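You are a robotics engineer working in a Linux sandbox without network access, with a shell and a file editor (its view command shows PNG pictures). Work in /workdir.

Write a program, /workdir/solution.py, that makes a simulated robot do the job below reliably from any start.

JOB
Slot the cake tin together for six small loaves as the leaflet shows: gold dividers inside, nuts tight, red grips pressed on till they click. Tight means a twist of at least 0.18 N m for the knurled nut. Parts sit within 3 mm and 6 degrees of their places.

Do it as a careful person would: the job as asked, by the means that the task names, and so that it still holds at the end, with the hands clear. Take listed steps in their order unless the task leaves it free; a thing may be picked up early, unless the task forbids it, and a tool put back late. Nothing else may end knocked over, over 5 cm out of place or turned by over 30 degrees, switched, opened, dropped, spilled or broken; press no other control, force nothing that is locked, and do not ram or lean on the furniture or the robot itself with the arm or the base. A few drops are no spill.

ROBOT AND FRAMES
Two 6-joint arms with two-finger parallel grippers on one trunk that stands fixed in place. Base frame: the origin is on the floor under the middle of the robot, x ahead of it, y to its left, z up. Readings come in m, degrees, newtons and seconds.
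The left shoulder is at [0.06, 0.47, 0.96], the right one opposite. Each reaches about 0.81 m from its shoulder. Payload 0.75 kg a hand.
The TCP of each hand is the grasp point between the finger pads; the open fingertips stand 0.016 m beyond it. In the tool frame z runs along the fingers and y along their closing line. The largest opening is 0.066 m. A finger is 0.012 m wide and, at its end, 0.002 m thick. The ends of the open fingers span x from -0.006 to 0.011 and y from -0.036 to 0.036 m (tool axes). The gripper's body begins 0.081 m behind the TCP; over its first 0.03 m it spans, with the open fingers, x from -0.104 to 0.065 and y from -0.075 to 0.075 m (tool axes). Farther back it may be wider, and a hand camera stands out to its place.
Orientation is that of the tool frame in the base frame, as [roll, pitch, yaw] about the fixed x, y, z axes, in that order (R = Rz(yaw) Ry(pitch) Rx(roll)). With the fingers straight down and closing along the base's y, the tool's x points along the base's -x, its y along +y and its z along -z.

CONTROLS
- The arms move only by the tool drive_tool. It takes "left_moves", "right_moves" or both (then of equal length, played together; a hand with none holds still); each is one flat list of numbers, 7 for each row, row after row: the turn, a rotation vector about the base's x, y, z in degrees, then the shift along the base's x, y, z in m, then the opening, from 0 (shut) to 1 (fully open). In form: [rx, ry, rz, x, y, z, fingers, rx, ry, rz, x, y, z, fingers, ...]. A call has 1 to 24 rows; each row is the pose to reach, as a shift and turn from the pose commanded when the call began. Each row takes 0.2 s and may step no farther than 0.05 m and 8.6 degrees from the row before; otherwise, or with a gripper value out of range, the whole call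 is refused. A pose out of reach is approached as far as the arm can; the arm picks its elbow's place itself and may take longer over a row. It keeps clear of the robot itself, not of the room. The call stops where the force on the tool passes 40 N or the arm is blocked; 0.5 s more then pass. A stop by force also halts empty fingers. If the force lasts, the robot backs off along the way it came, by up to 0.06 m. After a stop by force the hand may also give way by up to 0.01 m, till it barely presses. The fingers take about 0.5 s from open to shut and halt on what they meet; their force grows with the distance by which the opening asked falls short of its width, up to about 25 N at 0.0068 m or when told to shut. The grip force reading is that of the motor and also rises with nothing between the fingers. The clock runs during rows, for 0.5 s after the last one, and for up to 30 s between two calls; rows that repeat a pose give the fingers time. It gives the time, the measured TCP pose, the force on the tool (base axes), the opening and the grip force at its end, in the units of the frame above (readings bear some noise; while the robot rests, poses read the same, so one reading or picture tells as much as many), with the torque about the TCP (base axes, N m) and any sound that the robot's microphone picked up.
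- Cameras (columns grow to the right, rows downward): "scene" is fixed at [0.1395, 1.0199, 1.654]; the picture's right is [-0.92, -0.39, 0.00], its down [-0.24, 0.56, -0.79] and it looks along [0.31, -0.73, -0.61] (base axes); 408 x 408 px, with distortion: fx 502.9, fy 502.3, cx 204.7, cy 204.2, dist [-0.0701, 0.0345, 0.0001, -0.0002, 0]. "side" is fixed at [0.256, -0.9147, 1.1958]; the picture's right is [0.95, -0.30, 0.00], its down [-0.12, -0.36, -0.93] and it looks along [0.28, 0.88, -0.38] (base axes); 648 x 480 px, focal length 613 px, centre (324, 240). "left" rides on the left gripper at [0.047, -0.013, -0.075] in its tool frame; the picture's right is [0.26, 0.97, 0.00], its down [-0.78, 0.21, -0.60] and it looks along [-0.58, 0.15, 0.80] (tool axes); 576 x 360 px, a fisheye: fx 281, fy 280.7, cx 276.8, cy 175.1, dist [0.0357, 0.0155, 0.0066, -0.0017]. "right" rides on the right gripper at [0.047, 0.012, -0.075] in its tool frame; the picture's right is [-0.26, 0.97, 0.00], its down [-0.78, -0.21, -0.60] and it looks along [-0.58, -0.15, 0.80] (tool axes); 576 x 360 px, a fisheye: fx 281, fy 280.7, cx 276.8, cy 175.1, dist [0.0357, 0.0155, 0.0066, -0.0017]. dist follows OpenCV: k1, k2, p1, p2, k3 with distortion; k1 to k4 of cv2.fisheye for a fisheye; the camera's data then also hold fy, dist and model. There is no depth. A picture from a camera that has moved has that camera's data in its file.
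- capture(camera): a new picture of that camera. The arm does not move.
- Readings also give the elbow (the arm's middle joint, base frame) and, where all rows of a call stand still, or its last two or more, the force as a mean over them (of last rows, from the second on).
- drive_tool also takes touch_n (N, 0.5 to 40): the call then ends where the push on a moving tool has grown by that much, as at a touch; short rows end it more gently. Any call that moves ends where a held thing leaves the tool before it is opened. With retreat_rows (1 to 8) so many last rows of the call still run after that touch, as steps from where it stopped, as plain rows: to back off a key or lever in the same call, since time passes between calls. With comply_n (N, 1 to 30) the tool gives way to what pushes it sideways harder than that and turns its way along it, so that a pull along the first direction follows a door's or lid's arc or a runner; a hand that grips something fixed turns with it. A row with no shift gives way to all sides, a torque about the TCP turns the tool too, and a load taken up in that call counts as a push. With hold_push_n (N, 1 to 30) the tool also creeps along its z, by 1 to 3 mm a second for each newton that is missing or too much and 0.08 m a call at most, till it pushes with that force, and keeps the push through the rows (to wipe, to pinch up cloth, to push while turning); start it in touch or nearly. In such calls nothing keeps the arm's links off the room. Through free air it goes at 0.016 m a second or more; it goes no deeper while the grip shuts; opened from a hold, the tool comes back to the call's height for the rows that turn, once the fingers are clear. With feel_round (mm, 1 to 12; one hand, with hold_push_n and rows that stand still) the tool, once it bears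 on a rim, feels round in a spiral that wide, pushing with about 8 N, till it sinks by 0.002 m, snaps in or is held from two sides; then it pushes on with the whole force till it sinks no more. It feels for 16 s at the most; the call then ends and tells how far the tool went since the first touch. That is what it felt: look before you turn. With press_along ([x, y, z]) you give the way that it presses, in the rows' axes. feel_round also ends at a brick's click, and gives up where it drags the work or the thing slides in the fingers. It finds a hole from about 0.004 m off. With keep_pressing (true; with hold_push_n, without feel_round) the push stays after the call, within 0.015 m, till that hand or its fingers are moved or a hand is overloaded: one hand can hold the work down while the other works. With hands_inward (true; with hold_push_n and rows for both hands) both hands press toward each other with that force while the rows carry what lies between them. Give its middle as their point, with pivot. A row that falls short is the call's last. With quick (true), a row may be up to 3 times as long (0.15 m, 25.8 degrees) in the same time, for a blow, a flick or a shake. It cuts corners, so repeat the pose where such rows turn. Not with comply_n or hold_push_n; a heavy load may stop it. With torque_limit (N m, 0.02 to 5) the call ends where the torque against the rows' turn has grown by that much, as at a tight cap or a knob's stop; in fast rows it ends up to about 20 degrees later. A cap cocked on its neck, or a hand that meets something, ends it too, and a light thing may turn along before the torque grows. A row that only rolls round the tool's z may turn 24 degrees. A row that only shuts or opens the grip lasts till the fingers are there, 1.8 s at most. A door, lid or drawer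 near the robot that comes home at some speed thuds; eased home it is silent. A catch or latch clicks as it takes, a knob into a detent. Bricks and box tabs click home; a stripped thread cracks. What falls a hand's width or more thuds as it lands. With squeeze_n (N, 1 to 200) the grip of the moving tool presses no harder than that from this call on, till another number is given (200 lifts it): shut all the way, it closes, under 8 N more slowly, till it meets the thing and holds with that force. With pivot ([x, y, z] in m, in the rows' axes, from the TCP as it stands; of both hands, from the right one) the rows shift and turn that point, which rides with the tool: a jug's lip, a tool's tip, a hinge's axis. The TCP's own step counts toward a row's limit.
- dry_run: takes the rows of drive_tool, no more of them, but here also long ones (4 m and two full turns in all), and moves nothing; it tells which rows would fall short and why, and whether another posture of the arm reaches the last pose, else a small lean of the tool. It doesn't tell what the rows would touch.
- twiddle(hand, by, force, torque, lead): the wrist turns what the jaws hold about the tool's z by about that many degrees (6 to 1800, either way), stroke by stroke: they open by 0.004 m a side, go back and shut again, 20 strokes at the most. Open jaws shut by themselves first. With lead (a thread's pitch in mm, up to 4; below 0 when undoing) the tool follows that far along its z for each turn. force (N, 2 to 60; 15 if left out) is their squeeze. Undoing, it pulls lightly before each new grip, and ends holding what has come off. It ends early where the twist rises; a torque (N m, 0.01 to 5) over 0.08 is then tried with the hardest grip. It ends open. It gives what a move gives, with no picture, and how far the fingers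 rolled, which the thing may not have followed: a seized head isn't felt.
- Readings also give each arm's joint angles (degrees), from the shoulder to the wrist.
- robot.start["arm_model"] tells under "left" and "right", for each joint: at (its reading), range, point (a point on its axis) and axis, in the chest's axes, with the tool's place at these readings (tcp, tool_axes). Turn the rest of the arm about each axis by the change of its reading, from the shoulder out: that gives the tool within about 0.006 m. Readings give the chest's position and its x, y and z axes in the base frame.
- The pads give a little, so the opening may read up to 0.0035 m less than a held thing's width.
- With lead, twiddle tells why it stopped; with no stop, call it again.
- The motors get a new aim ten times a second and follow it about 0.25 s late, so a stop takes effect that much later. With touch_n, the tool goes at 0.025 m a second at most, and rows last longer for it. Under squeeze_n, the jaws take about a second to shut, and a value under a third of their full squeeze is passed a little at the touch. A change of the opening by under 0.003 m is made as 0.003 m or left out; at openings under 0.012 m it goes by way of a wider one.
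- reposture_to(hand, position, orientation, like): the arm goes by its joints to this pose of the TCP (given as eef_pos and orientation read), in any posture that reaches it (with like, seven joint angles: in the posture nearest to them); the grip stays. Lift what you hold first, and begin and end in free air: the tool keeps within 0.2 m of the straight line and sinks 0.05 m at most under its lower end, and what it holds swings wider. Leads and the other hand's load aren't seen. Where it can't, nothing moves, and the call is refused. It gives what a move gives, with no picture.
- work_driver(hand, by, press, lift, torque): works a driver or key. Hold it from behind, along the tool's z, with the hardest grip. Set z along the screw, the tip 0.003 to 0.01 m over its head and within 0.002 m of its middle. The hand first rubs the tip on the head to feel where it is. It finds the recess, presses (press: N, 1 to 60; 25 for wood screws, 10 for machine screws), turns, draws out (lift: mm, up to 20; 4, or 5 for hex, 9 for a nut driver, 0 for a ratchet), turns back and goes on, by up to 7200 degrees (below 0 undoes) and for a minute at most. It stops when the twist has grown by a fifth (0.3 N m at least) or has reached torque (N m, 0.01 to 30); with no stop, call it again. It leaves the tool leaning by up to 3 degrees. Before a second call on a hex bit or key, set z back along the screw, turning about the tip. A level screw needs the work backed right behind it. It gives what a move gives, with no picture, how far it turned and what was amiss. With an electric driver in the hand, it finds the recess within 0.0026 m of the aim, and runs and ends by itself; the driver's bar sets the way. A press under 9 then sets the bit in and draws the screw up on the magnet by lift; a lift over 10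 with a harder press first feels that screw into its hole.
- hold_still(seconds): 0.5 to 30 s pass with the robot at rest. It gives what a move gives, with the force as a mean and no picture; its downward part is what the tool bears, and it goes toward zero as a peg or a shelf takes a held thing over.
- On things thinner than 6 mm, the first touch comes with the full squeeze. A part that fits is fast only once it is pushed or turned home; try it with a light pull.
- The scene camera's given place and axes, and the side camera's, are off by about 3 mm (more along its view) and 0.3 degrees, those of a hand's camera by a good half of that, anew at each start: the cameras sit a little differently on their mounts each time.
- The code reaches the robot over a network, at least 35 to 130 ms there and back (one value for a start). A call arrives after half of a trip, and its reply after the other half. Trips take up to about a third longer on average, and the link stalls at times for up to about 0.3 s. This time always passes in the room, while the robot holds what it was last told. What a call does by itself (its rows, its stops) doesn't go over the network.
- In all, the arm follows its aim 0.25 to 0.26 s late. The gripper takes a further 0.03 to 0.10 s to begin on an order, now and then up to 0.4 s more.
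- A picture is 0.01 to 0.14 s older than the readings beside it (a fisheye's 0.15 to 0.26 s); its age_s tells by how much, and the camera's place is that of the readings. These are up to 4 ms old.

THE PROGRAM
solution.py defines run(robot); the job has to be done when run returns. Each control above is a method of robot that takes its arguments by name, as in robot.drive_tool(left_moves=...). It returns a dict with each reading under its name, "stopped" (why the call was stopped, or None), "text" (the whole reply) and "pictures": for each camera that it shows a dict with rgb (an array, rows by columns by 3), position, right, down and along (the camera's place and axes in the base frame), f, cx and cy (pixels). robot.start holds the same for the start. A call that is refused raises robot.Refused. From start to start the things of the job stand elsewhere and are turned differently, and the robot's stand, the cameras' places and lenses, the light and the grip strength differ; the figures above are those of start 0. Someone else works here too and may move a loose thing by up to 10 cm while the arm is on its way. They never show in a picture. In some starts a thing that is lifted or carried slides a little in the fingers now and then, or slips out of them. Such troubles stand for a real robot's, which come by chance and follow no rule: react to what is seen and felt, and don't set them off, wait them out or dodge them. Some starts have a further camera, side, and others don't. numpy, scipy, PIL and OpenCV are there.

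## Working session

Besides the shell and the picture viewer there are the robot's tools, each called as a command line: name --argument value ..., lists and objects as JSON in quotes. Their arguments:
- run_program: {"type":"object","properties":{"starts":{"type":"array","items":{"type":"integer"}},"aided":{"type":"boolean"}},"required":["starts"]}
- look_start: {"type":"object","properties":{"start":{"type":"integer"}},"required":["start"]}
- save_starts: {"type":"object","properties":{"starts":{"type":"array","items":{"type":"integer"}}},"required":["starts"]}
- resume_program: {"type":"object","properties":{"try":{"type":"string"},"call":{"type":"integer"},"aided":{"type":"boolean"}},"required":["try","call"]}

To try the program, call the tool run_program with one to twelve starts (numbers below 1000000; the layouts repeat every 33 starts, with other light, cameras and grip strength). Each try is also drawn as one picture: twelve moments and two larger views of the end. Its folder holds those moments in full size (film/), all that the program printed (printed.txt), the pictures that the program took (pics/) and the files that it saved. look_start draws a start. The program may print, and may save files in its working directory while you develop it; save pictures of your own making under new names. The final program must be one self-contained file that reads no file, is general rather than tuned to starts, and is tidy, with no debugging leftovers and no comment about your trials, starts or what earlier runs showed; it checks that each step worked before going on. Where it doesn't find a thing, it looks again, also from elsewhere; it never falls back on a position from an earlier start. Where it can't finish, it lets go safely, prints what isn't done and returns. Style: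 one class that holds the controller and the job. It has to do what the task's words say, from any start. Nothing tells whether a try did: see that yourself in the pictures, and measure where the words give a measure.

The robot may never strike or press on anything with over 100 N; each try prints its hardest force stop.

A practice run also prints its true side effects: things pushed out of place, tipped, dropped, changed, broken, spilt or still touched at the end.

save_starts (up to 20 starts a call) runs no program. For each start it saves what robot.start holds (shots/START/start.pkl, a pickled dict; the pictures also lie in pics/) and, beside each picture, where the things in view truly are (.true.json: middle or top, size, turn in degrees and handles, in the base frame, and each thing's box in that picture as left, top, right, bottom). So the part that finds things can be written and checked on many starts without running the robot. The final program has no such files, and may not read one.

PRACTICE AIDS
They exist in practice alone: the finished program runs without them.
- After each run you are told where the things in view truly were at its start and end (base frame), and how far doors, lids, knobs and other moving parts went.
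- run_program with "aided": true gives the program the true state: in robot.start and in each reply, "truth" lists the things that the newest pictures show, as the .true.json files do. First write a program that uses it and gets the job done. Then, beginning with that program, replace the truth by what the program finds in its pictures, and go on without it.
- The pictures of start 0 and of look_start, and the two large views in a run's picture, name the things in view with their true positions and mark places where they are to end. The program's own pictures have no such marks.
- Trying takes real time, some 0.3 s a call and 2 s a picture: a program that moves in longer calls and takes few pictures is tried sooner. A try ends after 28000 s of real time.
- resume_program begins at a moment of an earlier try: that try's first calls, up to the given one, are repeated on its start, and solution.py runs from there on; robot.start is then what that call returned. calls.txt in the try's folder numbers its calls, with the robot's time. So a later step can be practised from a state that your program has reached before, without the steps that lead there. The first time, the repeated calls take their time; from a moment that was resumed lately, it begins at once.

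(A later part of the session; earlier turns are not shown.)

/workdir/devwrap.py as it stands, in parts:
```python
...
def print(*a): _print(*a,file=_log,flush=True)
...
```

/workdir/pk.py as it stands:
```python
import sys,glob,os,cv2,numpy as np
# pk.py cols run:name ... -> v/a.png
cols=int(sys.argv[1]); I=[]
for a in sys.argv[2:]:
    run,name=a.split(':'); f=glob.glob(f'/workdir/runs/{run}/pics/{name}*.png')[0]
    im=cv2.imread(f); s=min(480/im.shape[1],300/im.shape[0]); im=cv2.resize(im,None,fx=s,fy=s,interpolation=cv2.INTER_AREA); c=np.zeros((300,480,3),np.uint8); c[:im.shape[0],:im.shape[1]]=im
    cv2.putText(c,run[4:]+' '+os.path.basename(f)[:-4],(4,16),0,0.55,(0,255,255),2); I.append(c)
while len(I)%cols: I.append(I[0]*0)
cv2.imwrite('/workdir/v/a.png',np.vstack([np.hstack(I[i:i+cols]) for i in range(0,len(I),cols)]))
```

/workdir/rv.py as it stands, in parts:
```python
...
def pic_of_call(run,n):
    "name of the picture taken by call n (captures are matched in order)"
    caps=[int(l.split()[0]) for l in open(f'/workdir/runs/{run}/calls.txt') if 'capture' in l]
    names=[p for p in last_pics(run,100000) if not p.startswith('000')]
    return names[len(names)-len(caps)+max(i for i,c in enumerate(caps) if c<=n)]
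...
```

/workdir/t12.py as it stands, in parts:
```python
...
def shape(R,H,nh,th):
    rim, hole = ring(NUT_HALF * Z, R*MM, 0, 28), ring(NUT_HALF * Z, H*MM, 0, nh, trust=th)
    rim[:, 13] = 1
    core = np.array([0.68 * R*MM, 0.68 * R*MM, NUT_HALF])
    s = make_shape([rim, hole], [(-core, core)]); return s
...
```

```bash
cd /workdir; for s in 55 41; do echo "--- $s"; sed -n '/checkpoint 6/,$p' runs/045_start$s/log.txt | cut -c1-190; done
```

```text
--- 55
== checkpoint 6 call 495 t=591
 612s #514 turned [ 419.3 -130.9] 76 off [-3.3 -3.4] 2.5 [-0.1 -0.3 -0. ] y-0.5 t0 ['-', '-', '-', '-']
 653s #548   lower left 2.8 [0.2 0.1] Fz 10.5
 752s #601    6.2 5.4 4.6 3.8 2.9 -156:3/5 -73:10/10 -66:8/7 17:7/3 101:8/6 162:3/3 | z 1.1 twist 0.04 walk [-0.2  1.7 -0.8] gap 24.1
 778s #616    -156:5/3 -73:14/10 -66:11/6 17:9/2 101:12/9 107:12/7 155:3/-22S 160:29/28 | z 0.3 twist 0.04 walk [-1.   0.9 -0.6] gap 24.1
 791s #626    -156:2/4 -153:3/-25S -149:37/30 -147:40/39 | z 0.5 twist 0.29 walk [1.7 2.2 0.3] gap 24.1
 795s #631 nut True ['34@821', '-', '-', '-'] [-0.6  0.4 -0. ] y0.0 t0 grid [ 0.5 -0.2  0.2] max 1.1
== checkpoint 6 call 632 t=797
 852s #673 turned [ 394.3 -130.1] 138 off [2. 1.] 2.3 [ 0.3 -0.1 -0. ] y0.3 t0 ['31@821', '-', '-', '-']
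 894s #709   lower left 3.7 [ 0.  -0.2] Fz 8.4
 995s #756    6.2 6.4 5.5 4.7 3.8 3.2 2.1 -157:12/9 -151:24/25 -149:33/28 | z 0.9 twist 0.24 walk [ 0.1 -0.2 -0. ] gap 24.1
 999s #761 nut True ['31@821', '-', '-', '23@821'] [ 0.2  0.3 -0. ] y0.3 t0 grid [ 0.  -0.7  0.2] max 1.0
== checkpoint 6 call 762 t=1000
1062s #803 turned [ 394.3 -130.8] -130 off [0.1 1.1] 4.1 [ 0.4  0.4 -0. ] y0.4 t0 ['29@821', '-', '-', '17@821']
1108s #841   lower left 2.9 [-0.  -0.4] Fz 13.6
1194s #884    6.2 4.9 4.2 3.5 2.6 -156:6/4 -73:8/3 11:2/1 | z 1.2 twist 0.01 walk [-6.5 -3.2  0.4] gap 24.1
1216s #895    -156:5/1 -72:4/7 11:5/4 95:2/8 162:8/6 | z 0.6 twist 0.03 walk [-3.  -1.2 -1. ] gap 24.1
1235s #907    -156:3/1 -73:7/4 -6:2/-20S -1:28/31 0:35/30 | z 0.2 twist 0.27 walk [-2.4  0.4 -0.6] gap 24.1
1239s #912 nut True ['29@821', '-', '314@821', '17@821'] [-0.4  0.5 -0. ] y-0.3 t0 grid [0.1 0.1 0.2] max 1.1
== checkpoint 6 call 913 t=1241
1284s #937 turned [ 394.3 -126.3] -33 off [ 7.  -5.7] 1.1 [-0.7  1.  -0. ] y-0.2 t0 ['29@821', '-', '316@821', '17@821']
1398s #975 !! RuntimeError nuts:2596/fit_all:2593/fit_nut_on:2740/fit_nut_on:2366/fetch:1812
Trouble: can't find another nut
1406s #982 recovered [ 0.   0.7 -0. ] y-0.1 t0
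== checkpoint 6 call 983 t=1408
1518s #1021 !! RuntimeError nuts:2596/fit_all:2593/fit_nut_on:2740/fit_nut_on:2366/fetch:1812
Trouble: can't find another nut
1526s #1028 recovered [-0.3  0.9 -0. ] y-0.1 t0
== checkpoint 6 call 1029 t=1528
1639s #1067 !! RuntimeError nuts:2596/fit_all:2593/fit_nut_on:2740/fit_nut_on:2366/fetch:1812
Trouble: can't find another nut
1647s #1074 recovered [ 0.1  0.6 -0. ] y-0.1 t0
== checkpoint 6 call 1075 t=1648
1759s #1113 !! RuntimeError nuts:2596/fit_all:2593/fit_nut_on:2740/fit_nut_on:2366/fetch:1812
Trouble: can't find another nut
1766s #1120 recovered [ 0.1  0.6 -0. ] y-0.1 t0
== checkpoint 6 call 1121 t=1767
1878s #1159 !! RuntimeError nuts:2596/fit_all:2593/fit_nut_on:2740/fit_nut_on:2366/fetch:1812
Trouble: can't find another nut
1886s #1166 recovered [ 0.1  0.7 -0. ] y-0.1 t0
== checkpoint 6 call 1167 t=1887
1996s #1205 !! RuntimeError nuts:2596/fit_all:2593/fit_nut_on:2740/fit_nut_on:2366/fetch:1812
CRASH 1996s KeyboardInterrupt() script:2771/persist:2688/persist:2556/logged:2687/tb:2692
end calls 1205 t 1996.5
--- 41
== checkpoint 6 call 450 t=568
 613s #490   lower left 4.8 [ 1.4 -1.4] Fz 13.3
 646s #515  close False [('l', '0.0', array([2. , 0.9, 1.3]))]
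 659s #526  close False [('l', '0.0', array([ 0. ,  0.5, -1. ]))]
 661s #528 !! RuntimeError nuts:2596/fit_all:2593/fit_nut_on:2740/fit_nut_on:2378/screw_down:2354/regrip:2321
Trouble: can't get hold of a nut on its stud
 682s #540  shows nut False [ 17.1 -25.2  72.8] y-32.5 t97
 682s #540 recovered [ 2.   2.8 -0. ] y0.5 t0
== checkpoint 6 call 541 t=684
 725s #578   lower left 2.7 [-0.3  0.1] Fz 7.4
 816s #623    6.2 6.2 6.3 5.4 4.8 4.1 3.1 2.0 -157:15/13 -151:26/25 -149:32/28 | z 1.0 twist 0.24 walk [-1.   0.3 -0.1] gap 24.6
 820s #628 nut True ['-', '-', '-', '45@821'] [ 1.5  2.2 -0. ] y-0.3 t0 grid [ 0.  -0.   0.2] max 0.5
== checkpoint 6 call 629 t=822
 853s #653 turned [445.9 -28.8] 66 off [7.3 2.5] -0.1 [ 1.2  1.7 -0. ] y0.6 t0 ['-', '-', '-', '46@821']
 907s #691   lower left 3.0 [ 0.5 -0.3] Fz 12.3
 989s #731    6.2 5.4 4.5 3.7 2.6 -156:3/5 -72:3/11 -66:6/5 18:1/5 101:7/2 162:8/-1 | z 0.9 twist 0.04 walk [ 1.   0.8 -0.4] gap 23.9
1013s #743    -157:8/4 -72:7/11 -66:5/4 17:8/5 101:4/2 160:1/-5S | z 0.0 twist 0.03 walk [-1.5  0.5 -0.3] gap 23.9
1027s #756    -156:2/3 -154:0/-12S -148:17/18 -144:22/26 -142:29/31 | z 0.3 twist 0.25 walk [-0.6 -0.6  0.3] gap 23.9
1031s #761 nut True ['187@821', '-', '-', '46@821'] [ 1.4  3.  -0. ] y0.6 t0 grid [ 0.8 -0.4  0.2] max 1.4
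== checkpoint 6 call 762 t=1032
1057s #781 turned [470.9 -14.4] -22 off [10.1 -0.1] 1.3 [-0.   1.5 -0. ] y-0.1 t0 ['187@821', '-', '-', '45@821']
1115s #825   lower left 2.4 [ 0.8 -0.2] Fz 10.6
   look 854 l 0.18 n191 strain 2.4 7 9 3 - - - - - 26 28 - - 14
1211s #871    6.2 5.4 4.5 3.6 2.7 -156:6/4 -73:7/7 10:9/5 95:4/-1 162:6/8 | z 1.6 twist 0.03 walk [ 3.  -0.8 -0.9] gap 23.9
1237s #886    -156:6/2 -72:2/7 11:0/8 95:5/3 148:3/-12S 153:24/25 156:29/26 158:31/28 | z 0.5 twist 0.25 walk [-1.9 -1.5 -0.8] gap 24.2
1240s #891 nut True ['187@821', '343@821', '-', '46@821'] [0.1 1.8 0. ] y0.4 t0 grid [ 0.  -0.4  0.2] max 1.0
== checkpoint 6 call 892 t=1242
1275s #914 turned [495.9  16. ] -95 off [5.2 6.6] 4.3 [0.2 2.7 0. ] y-0.3 t0 ['187@821', '342@821', '-', '44@821']
1383s #953 !! RuntimeError nuts:2596/fit_all:2593/fit_nut_on:2740/fit_nut_on:2366/fetch:1812
Trouble: can't find another nut
1390s #960 recovered [0.5 2.8 0. ] y-0.2 t0
== checkpoint 6 call 961 t=1392
1495s #999 !! RuntimeError nuts:2596/fit_all:2593/fit_nut_on:2740/fit_nut_on:2366/fetch:1812
Trouble: can't find another nut
1502s #1006 recovered [0.3 2.9 0. ] y-0.2 t0
== checkpoint 6 call 1007 t=1504
1607s #1045 !! RuntimeError nuts:2596/fit_all:2593/fit_nut_on:2740/fit_nut_on:2366/fetch:1812
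Trouble: can't find another nut
1615s #1052 recovered [0.4 2.8 0. ] y-0.2 t0
== checkpoint 6 call 1053 t=1616
1718s #1091 !! RuntimeError nuts:2596/fit_all:2593/fit_nut_on:2740/fit_nut_on:2366/fetch:1812
Trouble: can't find another nut
1726s #1098 recovered [0.5 2.7 0. ] y-0.2 t0
== checkpoint 6 call 1099 t=1728
1830s #1137 !! RuntimeError nuts:2596/fit_all:2593/fit_nut_on:2740/fit_nut_on:2366/fetch:1812
CRASH 1830s KeyboardInterrupt() script:2771/persist:2688/persist:2556/logged:2687/tb:2692
end calls 1137 t 1830.2
```

```bash
cd /workdir; echo "--- 49"; cut -c1-190 runs/045_start49/log.txt;  echo "--- 64"; sed -n '/checkpoint 6/,$p' runs/045_start64/log.txt | cut -c1-190 | head -60
```

```text
--- 49
== checkpoint 1 call 13 t=42
  71s #21 move nut [379.1 236.7 753.8] [-0.9 -0.3 -0.2] y42.1 t33
  97s #34   lower left -0.6 [ 1.9 -0.4] Fz 0.8
 101s #39  moved True [(array([465.8, 403.6, 754.7]), '[-0.2 -0.4 -0.3] y45.0 t0')]
 101s #39 move grip [365.2 381.2 748.1] [-0.8 -0.8  0.1] y0.7 t90
 123s #52   lower left 0.5 [-0.7  0.3] Fz 2.1
 127s #57  moved True [(array([413.8, 433.6, 755.8]), '[-1.2 -0.4 -0.2] y0.3 t90')]
 149s #73 slid large stand [ -1.  -34.5  -0. ] got [ -1.  -37.9] 1.6 [-0.3 -2.6  0. ] y89.9 t0 gap 1.6
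 200s #118 turned [394.5  18.2] 135 off [ 1.1 -1.5] -1.9 [-0.4 -1.3  0. ] y0.1 t0 ['-', '-', '-', '-']
== checkpoint 2 call 119 t=205
 221s #133 slid small stand [-40.   0.  -0.] got [-39.4   2.3] 0.2 [-1.3  0.3  0. ] y0.2 t0 gap 1.6
 266s #172 lowered left -0.2 in 21 calls seat err 0.8 [ 0.2 -0.1 -0.1 -0.   0.1  0.3] t0
 309s #206 lowered left -0.0 in 20 calls seat err 1.2 [ 1.2 -0.1 -0.3  0.  -0.   0.2] t0
== checkpoint 3 call 207 t=311
 352s #240 lowered left -0.3 in 19 calls seat err 4.2 [-0.  -0.3  1.1 -3.6  0.2  0.1] t6
 404s #298 lowered left -0.4 in 43 calls seat err 1.1 [-0.2 -0.6 -1.8  0.2  0.2  0.1] t0
== checkpoint 4 call 299 t=409
 481s #374 !! RuntimeError end_walls:2584/place_walls:2189/place_wall:2173/lower_wall:2679/lower_wall:2155
Trouble: a wall doesn't go down into its place
 487s #380 recovered [-2.5 -0.4  0. ] y0.5 t0
== checkpoint 4 call 381 t=490
 527s #418 !! RuntimeError end_walls:2584/place_walls:2189/place_wall:2173/lower_wall:2679/lower_wall:2142/see_held:2676/see_held:2118
Trouble: can't see the wall in the hand
 537s #427 calibrate left [ 0.9 -0.1  0.2 -2.7  0.2  1.2] [ 0.9 -0.1  0.2 -2.7  0.2  1.2]
 537s #427 recovered [-1.6 -0.9  0. ] y0.6 t0
== checkpoint 4 call 428 t=570
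 590s #449 !! RuntimeError end_walls:2584/place_walls:2189/place_wall:2173/lower_wall:2679/lower_wall:2142/see_held:2676/see_held:2118
Trouble: can't see the wall in the hand
 599s #455 recovered [-0.7 -1.   0. ] y0.4 t0
== checkpoint 4 call 456 t=602
 621s #476 !! RuntimeError end_walls:2584/place_walls:2189/place_wall:2173/lower_wall:2679/lower_wall:2142/see_held:2676/see_held:2118
Trouble: can't see the wall in the hand
 630s #485 calibrate left [ 0.9 -0.2  0.2 -2.7  0.2  1.2] [ 0.9 -0.2  0.2 -2.7  0.2  1.2]
 630s #485 recovered [-1.6 -1.   0. ] y0.5 t0
== checkpoint 4 call 486 t=663
 682s #507 !! RuntimeError end_walls:2584/place_walls:2189/place_wall:2173/lower_wall:2679/lower_wall:2142/see_held:2676/see_held:2118
Trouble: can't see the wall in the hand
 691s #513 recovered [-1.1 -0.5  0. ] y0.5 t0
== checkpoint 4 call 514 t=695
 714s #535 !! RuntimeError end_walls:2584/place_walls:2189/place_wall:2173/lower_wall:2679/lower_wall:2142/see_held:2676/see_held:2118
CRASH 714s KeyboardInterrupt() script:2771/persist:2688/persist:2556/logged:2687/tb:2692
end calls 535 t 713.8
--- 64
== checkpoint 6 call 374 t=471
 513s #408   lower left 7.6 [1.  0.4] Fz 12.5
 521s #417   lower left 3.6 [-0.3 -0.4] Fz 10.9
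 602s #456    6.2 5.1 4.3 3.5 2.7 -156:6/2 -72:4/0 11:5/3 94:8/7 162:3/5 | z 0.8 twist 0.02 walk [ 1.3 -1.   0.1] gap 24.0
 632s #474    -157:10/5 -73:9/5 10:2/6 94:0/4 133:2/-7S 139:14/13 145:18/23 147:20/24 150:23/27 152:32/32 | z 0.0 twist 0.26 walk [ 0.8 -0.1 -0.1] gap 24.1
 635s #479 nut True ['-', '181@821', '-', '-'] [-2.9  2.   0. ] y0.0 t0 grid [-0.   1.   0.2] max 1.4
== checkpoint 6 call 480 t=638
 665s #501 turned [385.  -79.3] -146 off [ 6. -0.] -3.1 [-3.   0.7  0. ] y-0.1 t0 ['-', '181@821', '-', '-']
 680s #512  close False [('l', '0.0', array([ 0.1, -0.4, -0. ]))]
 686s #518   look_again nut [298.2 342.6 754.6] lean -0 calls 4 None | old [-15.8  54.6  -0.4] y-63.9 t0
 732s #560   lower left 2.8 [-0.3 -0.6] Fz 6.8
 831s #608    6.2 5.8 5.1 4.6 3.9 3.1 2.2 -156:4/0 -152:1/-6S -147:25/18 -143:34/25 -140:35/31 | z 1.8 twist 0.24 walk [-0.7  0.2 -0. ] gap 24.0
 834s #613 nut True ['-', '181@821', '174@821', '-'] [-2.8  0.4  0. ] y0.3 t0 grid [0.  1.2 0.2] max 1.6
== checkpoint 6 call 614 t=836
 836s #614 move nut [273.2 125.5 751.9] [-2.8  1.5 -0.1] y-2.8 t23
   [stop] 859s row 3 (left hand): the force on the tool passed its limit at 55 
 860s #629   lower left 9.3 [ 2.  -0.9] Fz 4.2
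 866s #636   look_again nut [314.2 303.8 765.6] lean -0 calls 4 None | old [ -3.8 -13.2   5.6] y-10.8 t90
 866s #636  moved True [(array([310.3, 287.8, 755.3]), '[-3.7  1.8  0.3] y-66.0 t0')]
 914s #674   lower left 3.3 [0.5 0.3] Fz 11.4
1010s #721    6.2 5.5 4.6 3.9 3.1 2.5 -156:3/5 -72:6/2 11:5/2 95:2/8 162:5/4 | z 0.7 twist 0.02 walk [ 0.9 -0.8 -0.5] gap 24.0
1024s #731    -156:3/5 -133:1/-18S -128:24/22 -126:31/26 -123:35/31 | z 0.6 twist 0.25 walk [-0.7  0.8  0.6] gap 24.0
1028s #736 nut True ['-', '180@821', '174@821', '274@821'] [-2.6  1.1  0. ] y-0.2 t0 grid [-0.3  1.   0.2] max 1.5
== checkpoint 6 call 737 t=1030
1062s #758 turned [385.  -79.4] 130 off [6.3 2.1] -1.0 [-2.7  0.7 -0. ] y-0.1 t0 ['-', '181@821', '174@821', '274@821']
1151s #777 move nut [716.4 462.8 747.8] [402.4 133.8 -12.2] y15.0 t90
   look 779 l 0.00 n0 strain 0.0 - - - - - - - - - - - - -
   look 781 l 0.00 n0 strain 0.0 - - - - - - - - - - - - -
1177s #781   look_again nut [716.4 462.8 747.8] lean 32 calls 4 None | old [402.4 133.8 -12.2] y15.0 t90
1177s #781  moved False [(array([452. , 389.5, 748.3]), '[-3.   3.5 -3.7] y1.3 t81')]
1259s #799 move nut [714.8 462.6 747.9] [400.8 133.6 -12.1] y15.0 t90
   look 801 l 0.00 n0 strain 0.0 - - - - - - - - - - - - -
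   look 803 l 0.00 n0 strain 0.0 - - - - - - - - - - - - -
1285s #803   look_again nut [714.8 462.6 747.9] lean 32 calls 4 None | old [400.8 133.6 -12.1] y15.0 t90
1285s #803  moved False [(array([451.7, 389.7, 748.3]), '[-3.3  3.7 -3.7] y1.3 t81')]
1425s #841 !! RuntimeError nuts:2596/fit_all:2593/fit_nut_on:2740/fit_nut_on:2366/fetch:1812
Trouble: can't find another nut
1433s #848 recovered [-2.2  0.5 -0. ] y-0.1 t0
== checkpoint 6 call 849 t=1435
1574s #887 !! RuntimeError nuts:2596/fit_all:2593/fit_nut_on:2740/fit_nut_on:2366/fetch:1812
Trouble: can't find another nut
1582s #894 recovered [-2.1  0.3 -0. ] y-0.1 t0
== checkpoint 6 call 895 t=1584
1664s #913 move nut [715.7 461.7 747.9] [401.7 132.7 -12.1] y15.0 t90
   look 915 l 0.00 n0 strain 0.0 - - - - - - - - - - - - -
   look 917 l 0.00 n0 strain 0.0 - - - - - - - - - - - - -
1687s #917   look_again nut [715.7 461.7 747.9] lean 32 calls 4 None | old [401.7 132.7 -12.1] y15.0 t90
1687s #917  moved False [(array([452. , 389.5, 748.3]), '[-3.   3.5 -3.7] y1.4 t81')]
1833s #955 !! RuntimeError nuts:2596/fit_all:2593/fit_nut_on:2740/fit_nut_on:2366/fetch:1812
Trouble: can't find another nut
1841s #962 recovered [-2.1  0.5 -0. ] y-0.1 t0
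== checkpoint 6 call 963 t=1842
1981s #1001 !! RuntimeError nuts:2596/fit_all:2593/fit_nut_on:2740/fit_nut_on:2366/fetch:1812
Trouble: can't find another nut
1988s #1008 recovered [-2.2  0.4 -0. ] y-0.1 t0
== checkpoint 6 call 1009 t=1990
2130s #1047 !! RuntimeError nuts:2596/fit_all:2593/fit_nut_on:2740/fit_nut_on:2366/fetch:1812
Trouble: can't find another nut
2137s #1054 recovered [-1.9  0.3 -0. ] y-0.1 t0
== checkpoint 6 call 1055 t=2139
```

```bash
cd /workdir; sed -n '1,/checkpoint 6/p' runs/045_start55/log.txt | cut -c1-170; ls runs/045_start55/pics | grep png | sort -n | head -24 | tr '\n' ' '; cat lp.py
```

```text
== checkpoint 1 call 13 t=39
  49s #17 move nut [446.2  34.7 751.9] [-0.8 -0.3 -0.1] y72.2 t22
  67s #28  close False [('l', '0.0', array([-0.1, -0.6,  0.8]))]
  75s #34   look_again nut [446.5  34.8 751.9] lean 16 calls 4 None | old [30.5 66.8  4.9] y89.0 t0
  75s #34  moved False [(array([509.8, 297.1, 755.9]), '[-0.2  1.1 -0.1] y-0.1 t90')]
  98s #50 slid large stand [  1.4 -20.6  -0. ] got [  1.7 -22.7] 0.6 [-0.9 -1.2  0. ] y-89.5 t0 gap 1.8
   [sound] 121s #65 thud
 162s #107 turned [ 394.3 -132.4] 120 off [ 7.2 -3.3] -3.9 [-0.5  0.3 -0. ] y0.1 t0 ['-', '-', '-', '-']
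== checkpoint 2 call 108 t=166
 185s #124 slid small stand [-50.  -0.  -0.] got [-47.7   3.4] 0.7 [-0.9  0.6  0. ] y0.7 t0 gap 1.8
 231s #163 lowered left 0.4 in 20 calls seat err 2.1 [-0.5 -0.1 -1.2 -1.6 -0.  -0. ] t4
 277s #201 lowered left -0.2 in 22 calls seat err 0.9 [-0.4  0.1 -0.   0.4 -0.2 -0.1] t0
== checkpoint 3 call 202 t=279
 297s #218 slid small stand [13.1 -1.3  0. ] got [13.5 -2.4] -0.8 [0.5 2.  0. ] y-0.3 t0 gap 1.8
 346s #263 lowered left -0.2 in 25 calls seat err 2.1 [-1.5 -0.9 -0.4  0.1 -0.1 -0.1] t0
== checkpoint 4 call 264 t=352
 397s #307 lowered left 0.3 in 27 calls seat err 0.1 [ 0.  -3.7  0.1 -2.6  0.  -0.5] t0
 445s #349 lowered left -0.0 in 28 calls seat err 0.0 [-0.2  0.2 -0.4  0.1 -0.1 -0.1] t0
== checkpoint 5 call 350 t=447
 491s #390 lowered left -0.1 in 25 calls seat err 0.1 [ 0.  -0.3 -0.1  0.1 -0.1 -0.1] t0
 536s #427 lowered left -0.2 in 22 calls seat err 0.0 [ 0.6 -0.2 -0.3  0.1  0.  -0. ] t0
 539s #431  offset -1.1 grid [-0.1 -0.1  0.2] max 1.0
 551s #443  offset -1.1 grid [-0.8 -0.3  0.2] max 1.4
 553s #446  offset -1.2 grid [-0.6 -0.5  0.2] max 1.3
 555s #449  offset -1.3 grid [-0.6 -0.5  0.2] max 1.3
 556s #452  offset -1.2 grid [-0.6 -0.5  0.2] max 1.3
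 558s #455  offset -1.2 grid [-0.6 -0.5  0.2] max 1.3
 560s #458  offset -0.9 grid [-0.4 -0.6  0.2] max 1.3
 563s #461  offset -0.9 grid [-1.1 -0.3  0.2] max 1.9
 567s #466  offset -1.3 grid [-1.  -0.3  0.2] max 1.4
 577s #477  offset -1.4 grid [-1.2 -0.2  0.2] max 1.9
 579s #480  offset -1.3 grid [-1.2 -0.2  0.2] max 1.9
 581s #483  offset -1.2 grid [-1.2 -0.2  0.2] max 1.9
 583s #486  offset -1.1 grid [-1.2 -0.2  0.2] max 1.9
 585s #489  offset 1.0 grid [0.4 0.1 0.2] max 1.3
 589s #494  offset 1.2 grid [0.5 0.1 0.2] max 1.4
== checkpoint 6 call 495 t=591
000_left.png 000_right.png 000_scene.png 000_side.png 004_left.png 005_right.png 006_scene.png 007_side.png 010_left.png 011_right.png 012_scene.png 013_side.png 017_left.png 020_left.png 023_left.png 038_left.png 041_left.png 045_right.png 060_right.png 063_left.png 064_right.png 083_left.png 084_right.png 086_left.png import sys,glob,os,cv2,numpy as np
run,n=sys.argv[1],int(sys.argv[2]); cols=int(sys.argv[3]) if len(sys.argv)>3 else 3; skip=int(sys.argv[4]) if len(sys.argv)>4 else 0
F=sorted(glob.glob(f'/workdir/runs/{run}/pics/*.png'),key=lambda s:int(os.path.basename(s).split('_')[0])); F=F[len(F)-n-skip:len(F)-skip]
I=[]
for f in F:
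    im=cv2.imread(f); s=min(480/im.shape[1],300/im.shape[0]); im=cv2.resize(im,None,fx=s,fy=s,interpolation=cv2.INTER_AREA); c=np.zeros((300,480,3),np.uint8); c[:im.shape[0],:im.shape[1]]=im
    cv2.putText(c,os.path.basename(f)[:-4],(4,16),0,0.55,(0,255,255),2); I.append(c)
while len(I)%cols: I.append(I[0]*0)
cv2.imwrite('/workdir/v/a.png',np.vstack([np.hstack(I[i:i+cols]) for i in range(0,len(I),cols)]))
```

```bash
cd /workdir; r=045_start55; python pk.py 3 $r:017 $r:020 $r:023 $r:038 $r:041 $r:063; sed -n 20,38p runs/$r/calls.txt | cut -c1-220
```

```text
20 59.0 s drive_tool
21 59.8 s drive_tool
22 60.6 s drive_tool
23 61.4 s drive_tool
24 62.2 s drive_tool
25 63.4 s drive_tool
26 64.6 s drive_tool
27 65.4 s drive_tool
28 66.6 s drive_tool
29 68.2 s drive_tool
30 69.4 s drive_tool
31 71.2 s drive_tool
32 71.5 s capture
33 75.1 s drive_tool
34 75.5 s capture
35 82.8 s drive_tool
36 85.1 s drive_tool
37 85.4 s capture
38 86.6 s drive_tool
```

View /workdir/v/a.png

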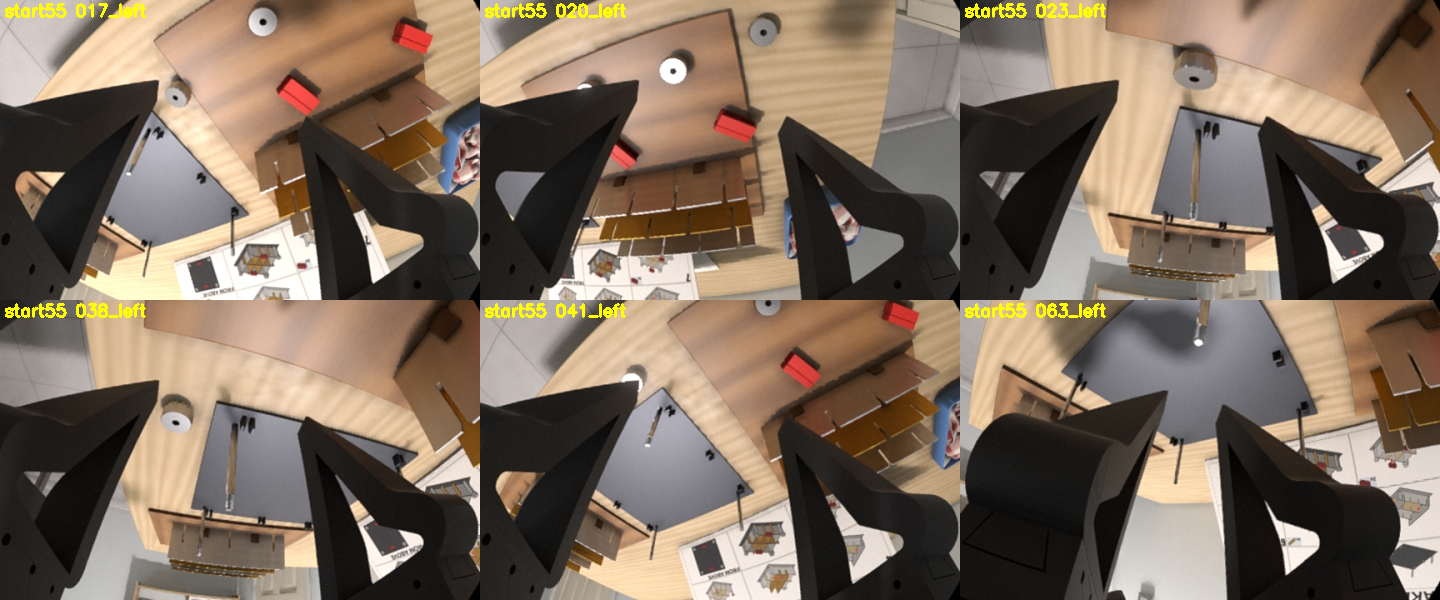

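```bash
cd /workdir; cat > pc.py <<'EOF'
# pc.py run cols from to [cam] [every] -> montage of pictures taken by calls from..to
import sys,glob,os,cv2,numpy as np
run,cols,a,b=sys.argv[1],*map(int,sys.argv[2:5]); cam=sys.argv[5] if len(sys.argv)>5 else ''; ev=int(sys.argv[6]) if len(sys.argv)>6 else 1
F=[f for f in sorted(glob.glob(f'/workdir/runs/{run}/pics/*.png'),key=lambda s:int(os.path.basename(s).split('_')[0])) if not os.path.basename(f).startswith('000')]
caps=[l.split()[:2] for l in open(f'/workdir/runs/{run}/calls.txt') if 'capture' in l][-len(F):]
I=[]
for f,(n,t) in [(f,c) for f,c in zip(F,caps) if a<=int(c[0])+1<=b and cam in os.path.basename(f)][::ev]:
    im=cv2.imread(f); s=min(480/im.shape[1],300/im.shape[0]); im=cv2.resize(im,None,fx=s,fy=s,interpolation=cv2.INTER_AREA); c=np.zeros((300,480,3),np.uint8); c[:im.shape[0],:im.shape[1]]=im
    cv2.putText(c,'#%d %ss %s'%(int(n)+1,t,os.path.basename(f)[:-4]),(4,16),0,0.55,(0,255,255),2); I.append(c)
print(len(I))
while len(I)%cols: I.append(I[0]*0)
cv2.imwrite('/workdir/v/a.png',np.vstack([np.hstack(I[i:i+cols]) for i in range(0,len(I),cols)]))
EOF
python pc.py 045_start49 4 236 345 right 1
```

```text
14
```

View /workdir/v/a.png

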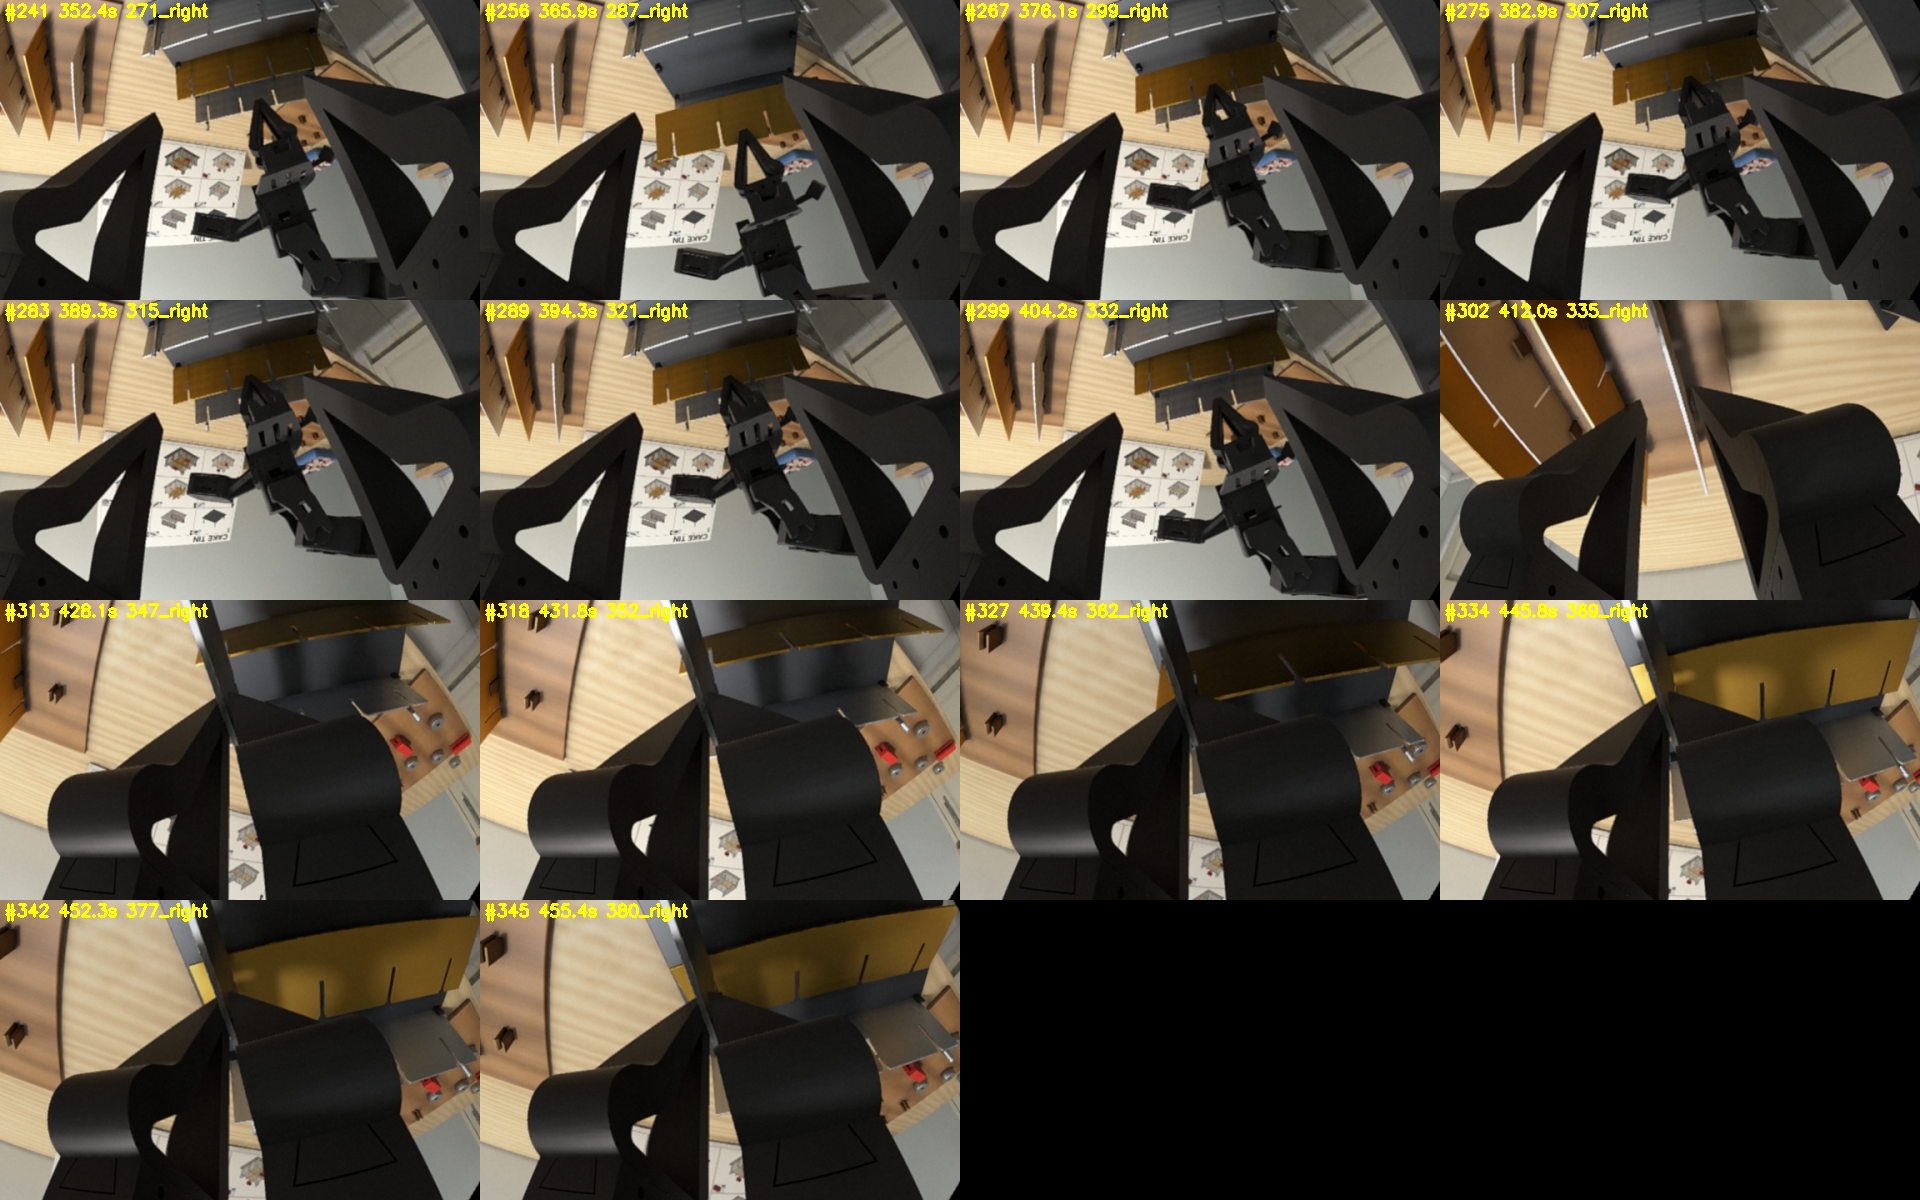

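```bash
cd /workdir; python - <<'EOF'
import cv2,numpy as np
P='runs/045_start49/pics/'
import glob
def L(n): return cv2.imread(glob.glob(P+n+'_*.png')[0])
a=[cv2.resize(L(n)[0:200,150:480],None,fx=2.4,fy=2.4,interpolation=cv2.INTER_CUBIC) for n in ('332','348','353','363')]
g=lambda im:(255*(im/255.)**0.6).astype(np.uint8)
cv2.imwrite('v/a.png',g(np.vstack([np.hstack(a[:2]),np.hstack(a[2:])])))
EOF
sed -n 313,336p runs/045_start49/calls.txt | tr '\n' ';'
```

```text
313 428.2 s capture;314 429.9 s drive_tool;315 430.7 s drive_tool;316 431.5 s drive_tool;317 431.8 s capture;318 431.9 s capture;319 433.1 s drive_tool;320 433.9 s drive_tool;321 434.7 s drive_tool;322 435.5 s drive_tool;323 436.7 s drive_tool;324 438.0 s drive_tool;325 439.1 s drive_tool;326 439.4 s capture;327 439.5 s capture;328 440.8 s drive_tool;329 441.9 s drive_tool;330 443.1 s drive_tool;331 444.3 s drive_tool;332 445.5 s drive_tool;333 445.8 s capture;334 445.9 s capture;335 447.3 s drive_tool;336 448.1 s drive_tool;
```

View /workdir/v/a.png

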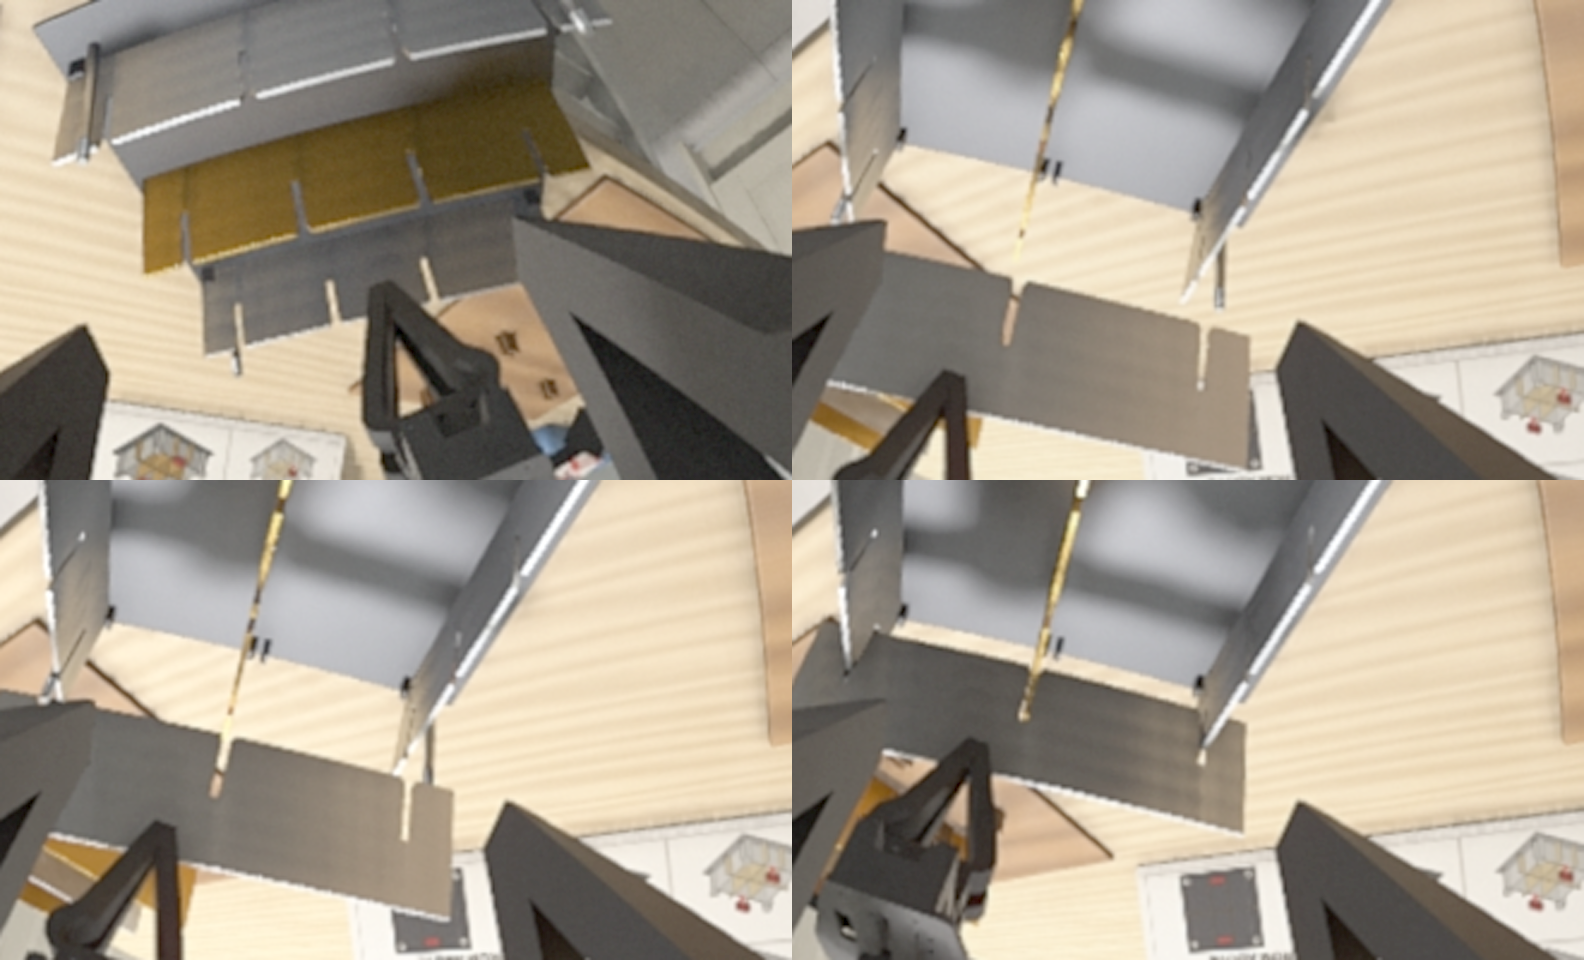

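```bash
cd /workdir; ls runs/045_start49 | head -20; ls runs/045_start49/pics | grep -E "^(299|298)"; cat runs/045_start49/pics/299_right.json | head -c 700; echo; python - <<'EOF'
import cv2,numpy as np,glob
P='runs/045_start49/pics/'
F=sorted(glob.glob(P+'*_left.png'),key=lambda s:int(s.split('/')[-1].split('_')[0])); F=[f for f in F if 255<=int(f.split('/')[-1].split('_')[0])<=333]; print([f[-12:-9] for f in F])
g=lambda im:(255*(im/255.)**0.6).astype(np.uint8)
I=[]
for f in F:
    im=g(cv2.resize(cv2.imread(f)[0:170,180:400],None,fx=2,fy=2,interpolation=cv2.INTER_CUBIC)); cv2.putText(im,f[-12:-9],(4,16),0,0.6,(0,255,255),2); I.append(im)
while len(I)%4: I.append(I[0]*0)
cv2.imwrite('v/a.png',np.vstack([np.hstack(I[i:i+4]) for i in range(0,len(I),4)]))
EOF
```

```text
calls.txt
ck_205.30.pkl
ck_311.10.pkl
ck_408.90.pkl
ck_42.00.pkl
ck_489.80.pkl
ck_570.30.pkl
ck_602.40.pkl
ck_663.30.pkl
ck_694.80.pkl
ck_9999.pkl
film
film.png
log.txt
pics
printed.txt
solution.py
298_left.json
298_left.png
299_right.json
299_right.png
{"position": [0.2053, -0.1578, 1.0222], "right": [-0.4316, 0.8892, 0.1516], "down": [0.4428, 0.0624, 0.8945], "along": [0.7859, 0.4532, -0.4207], "f": 281.0, "cx": 276.8, "cy": 175.1, "fy": 280.7, "dist": [0.0357, 0.0155, 0.0066, -0.0017], "model": "fisheye", "age_s": 0.192}
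['260', '270', '273', '286', '298', '306', '314', '320', '331']
```

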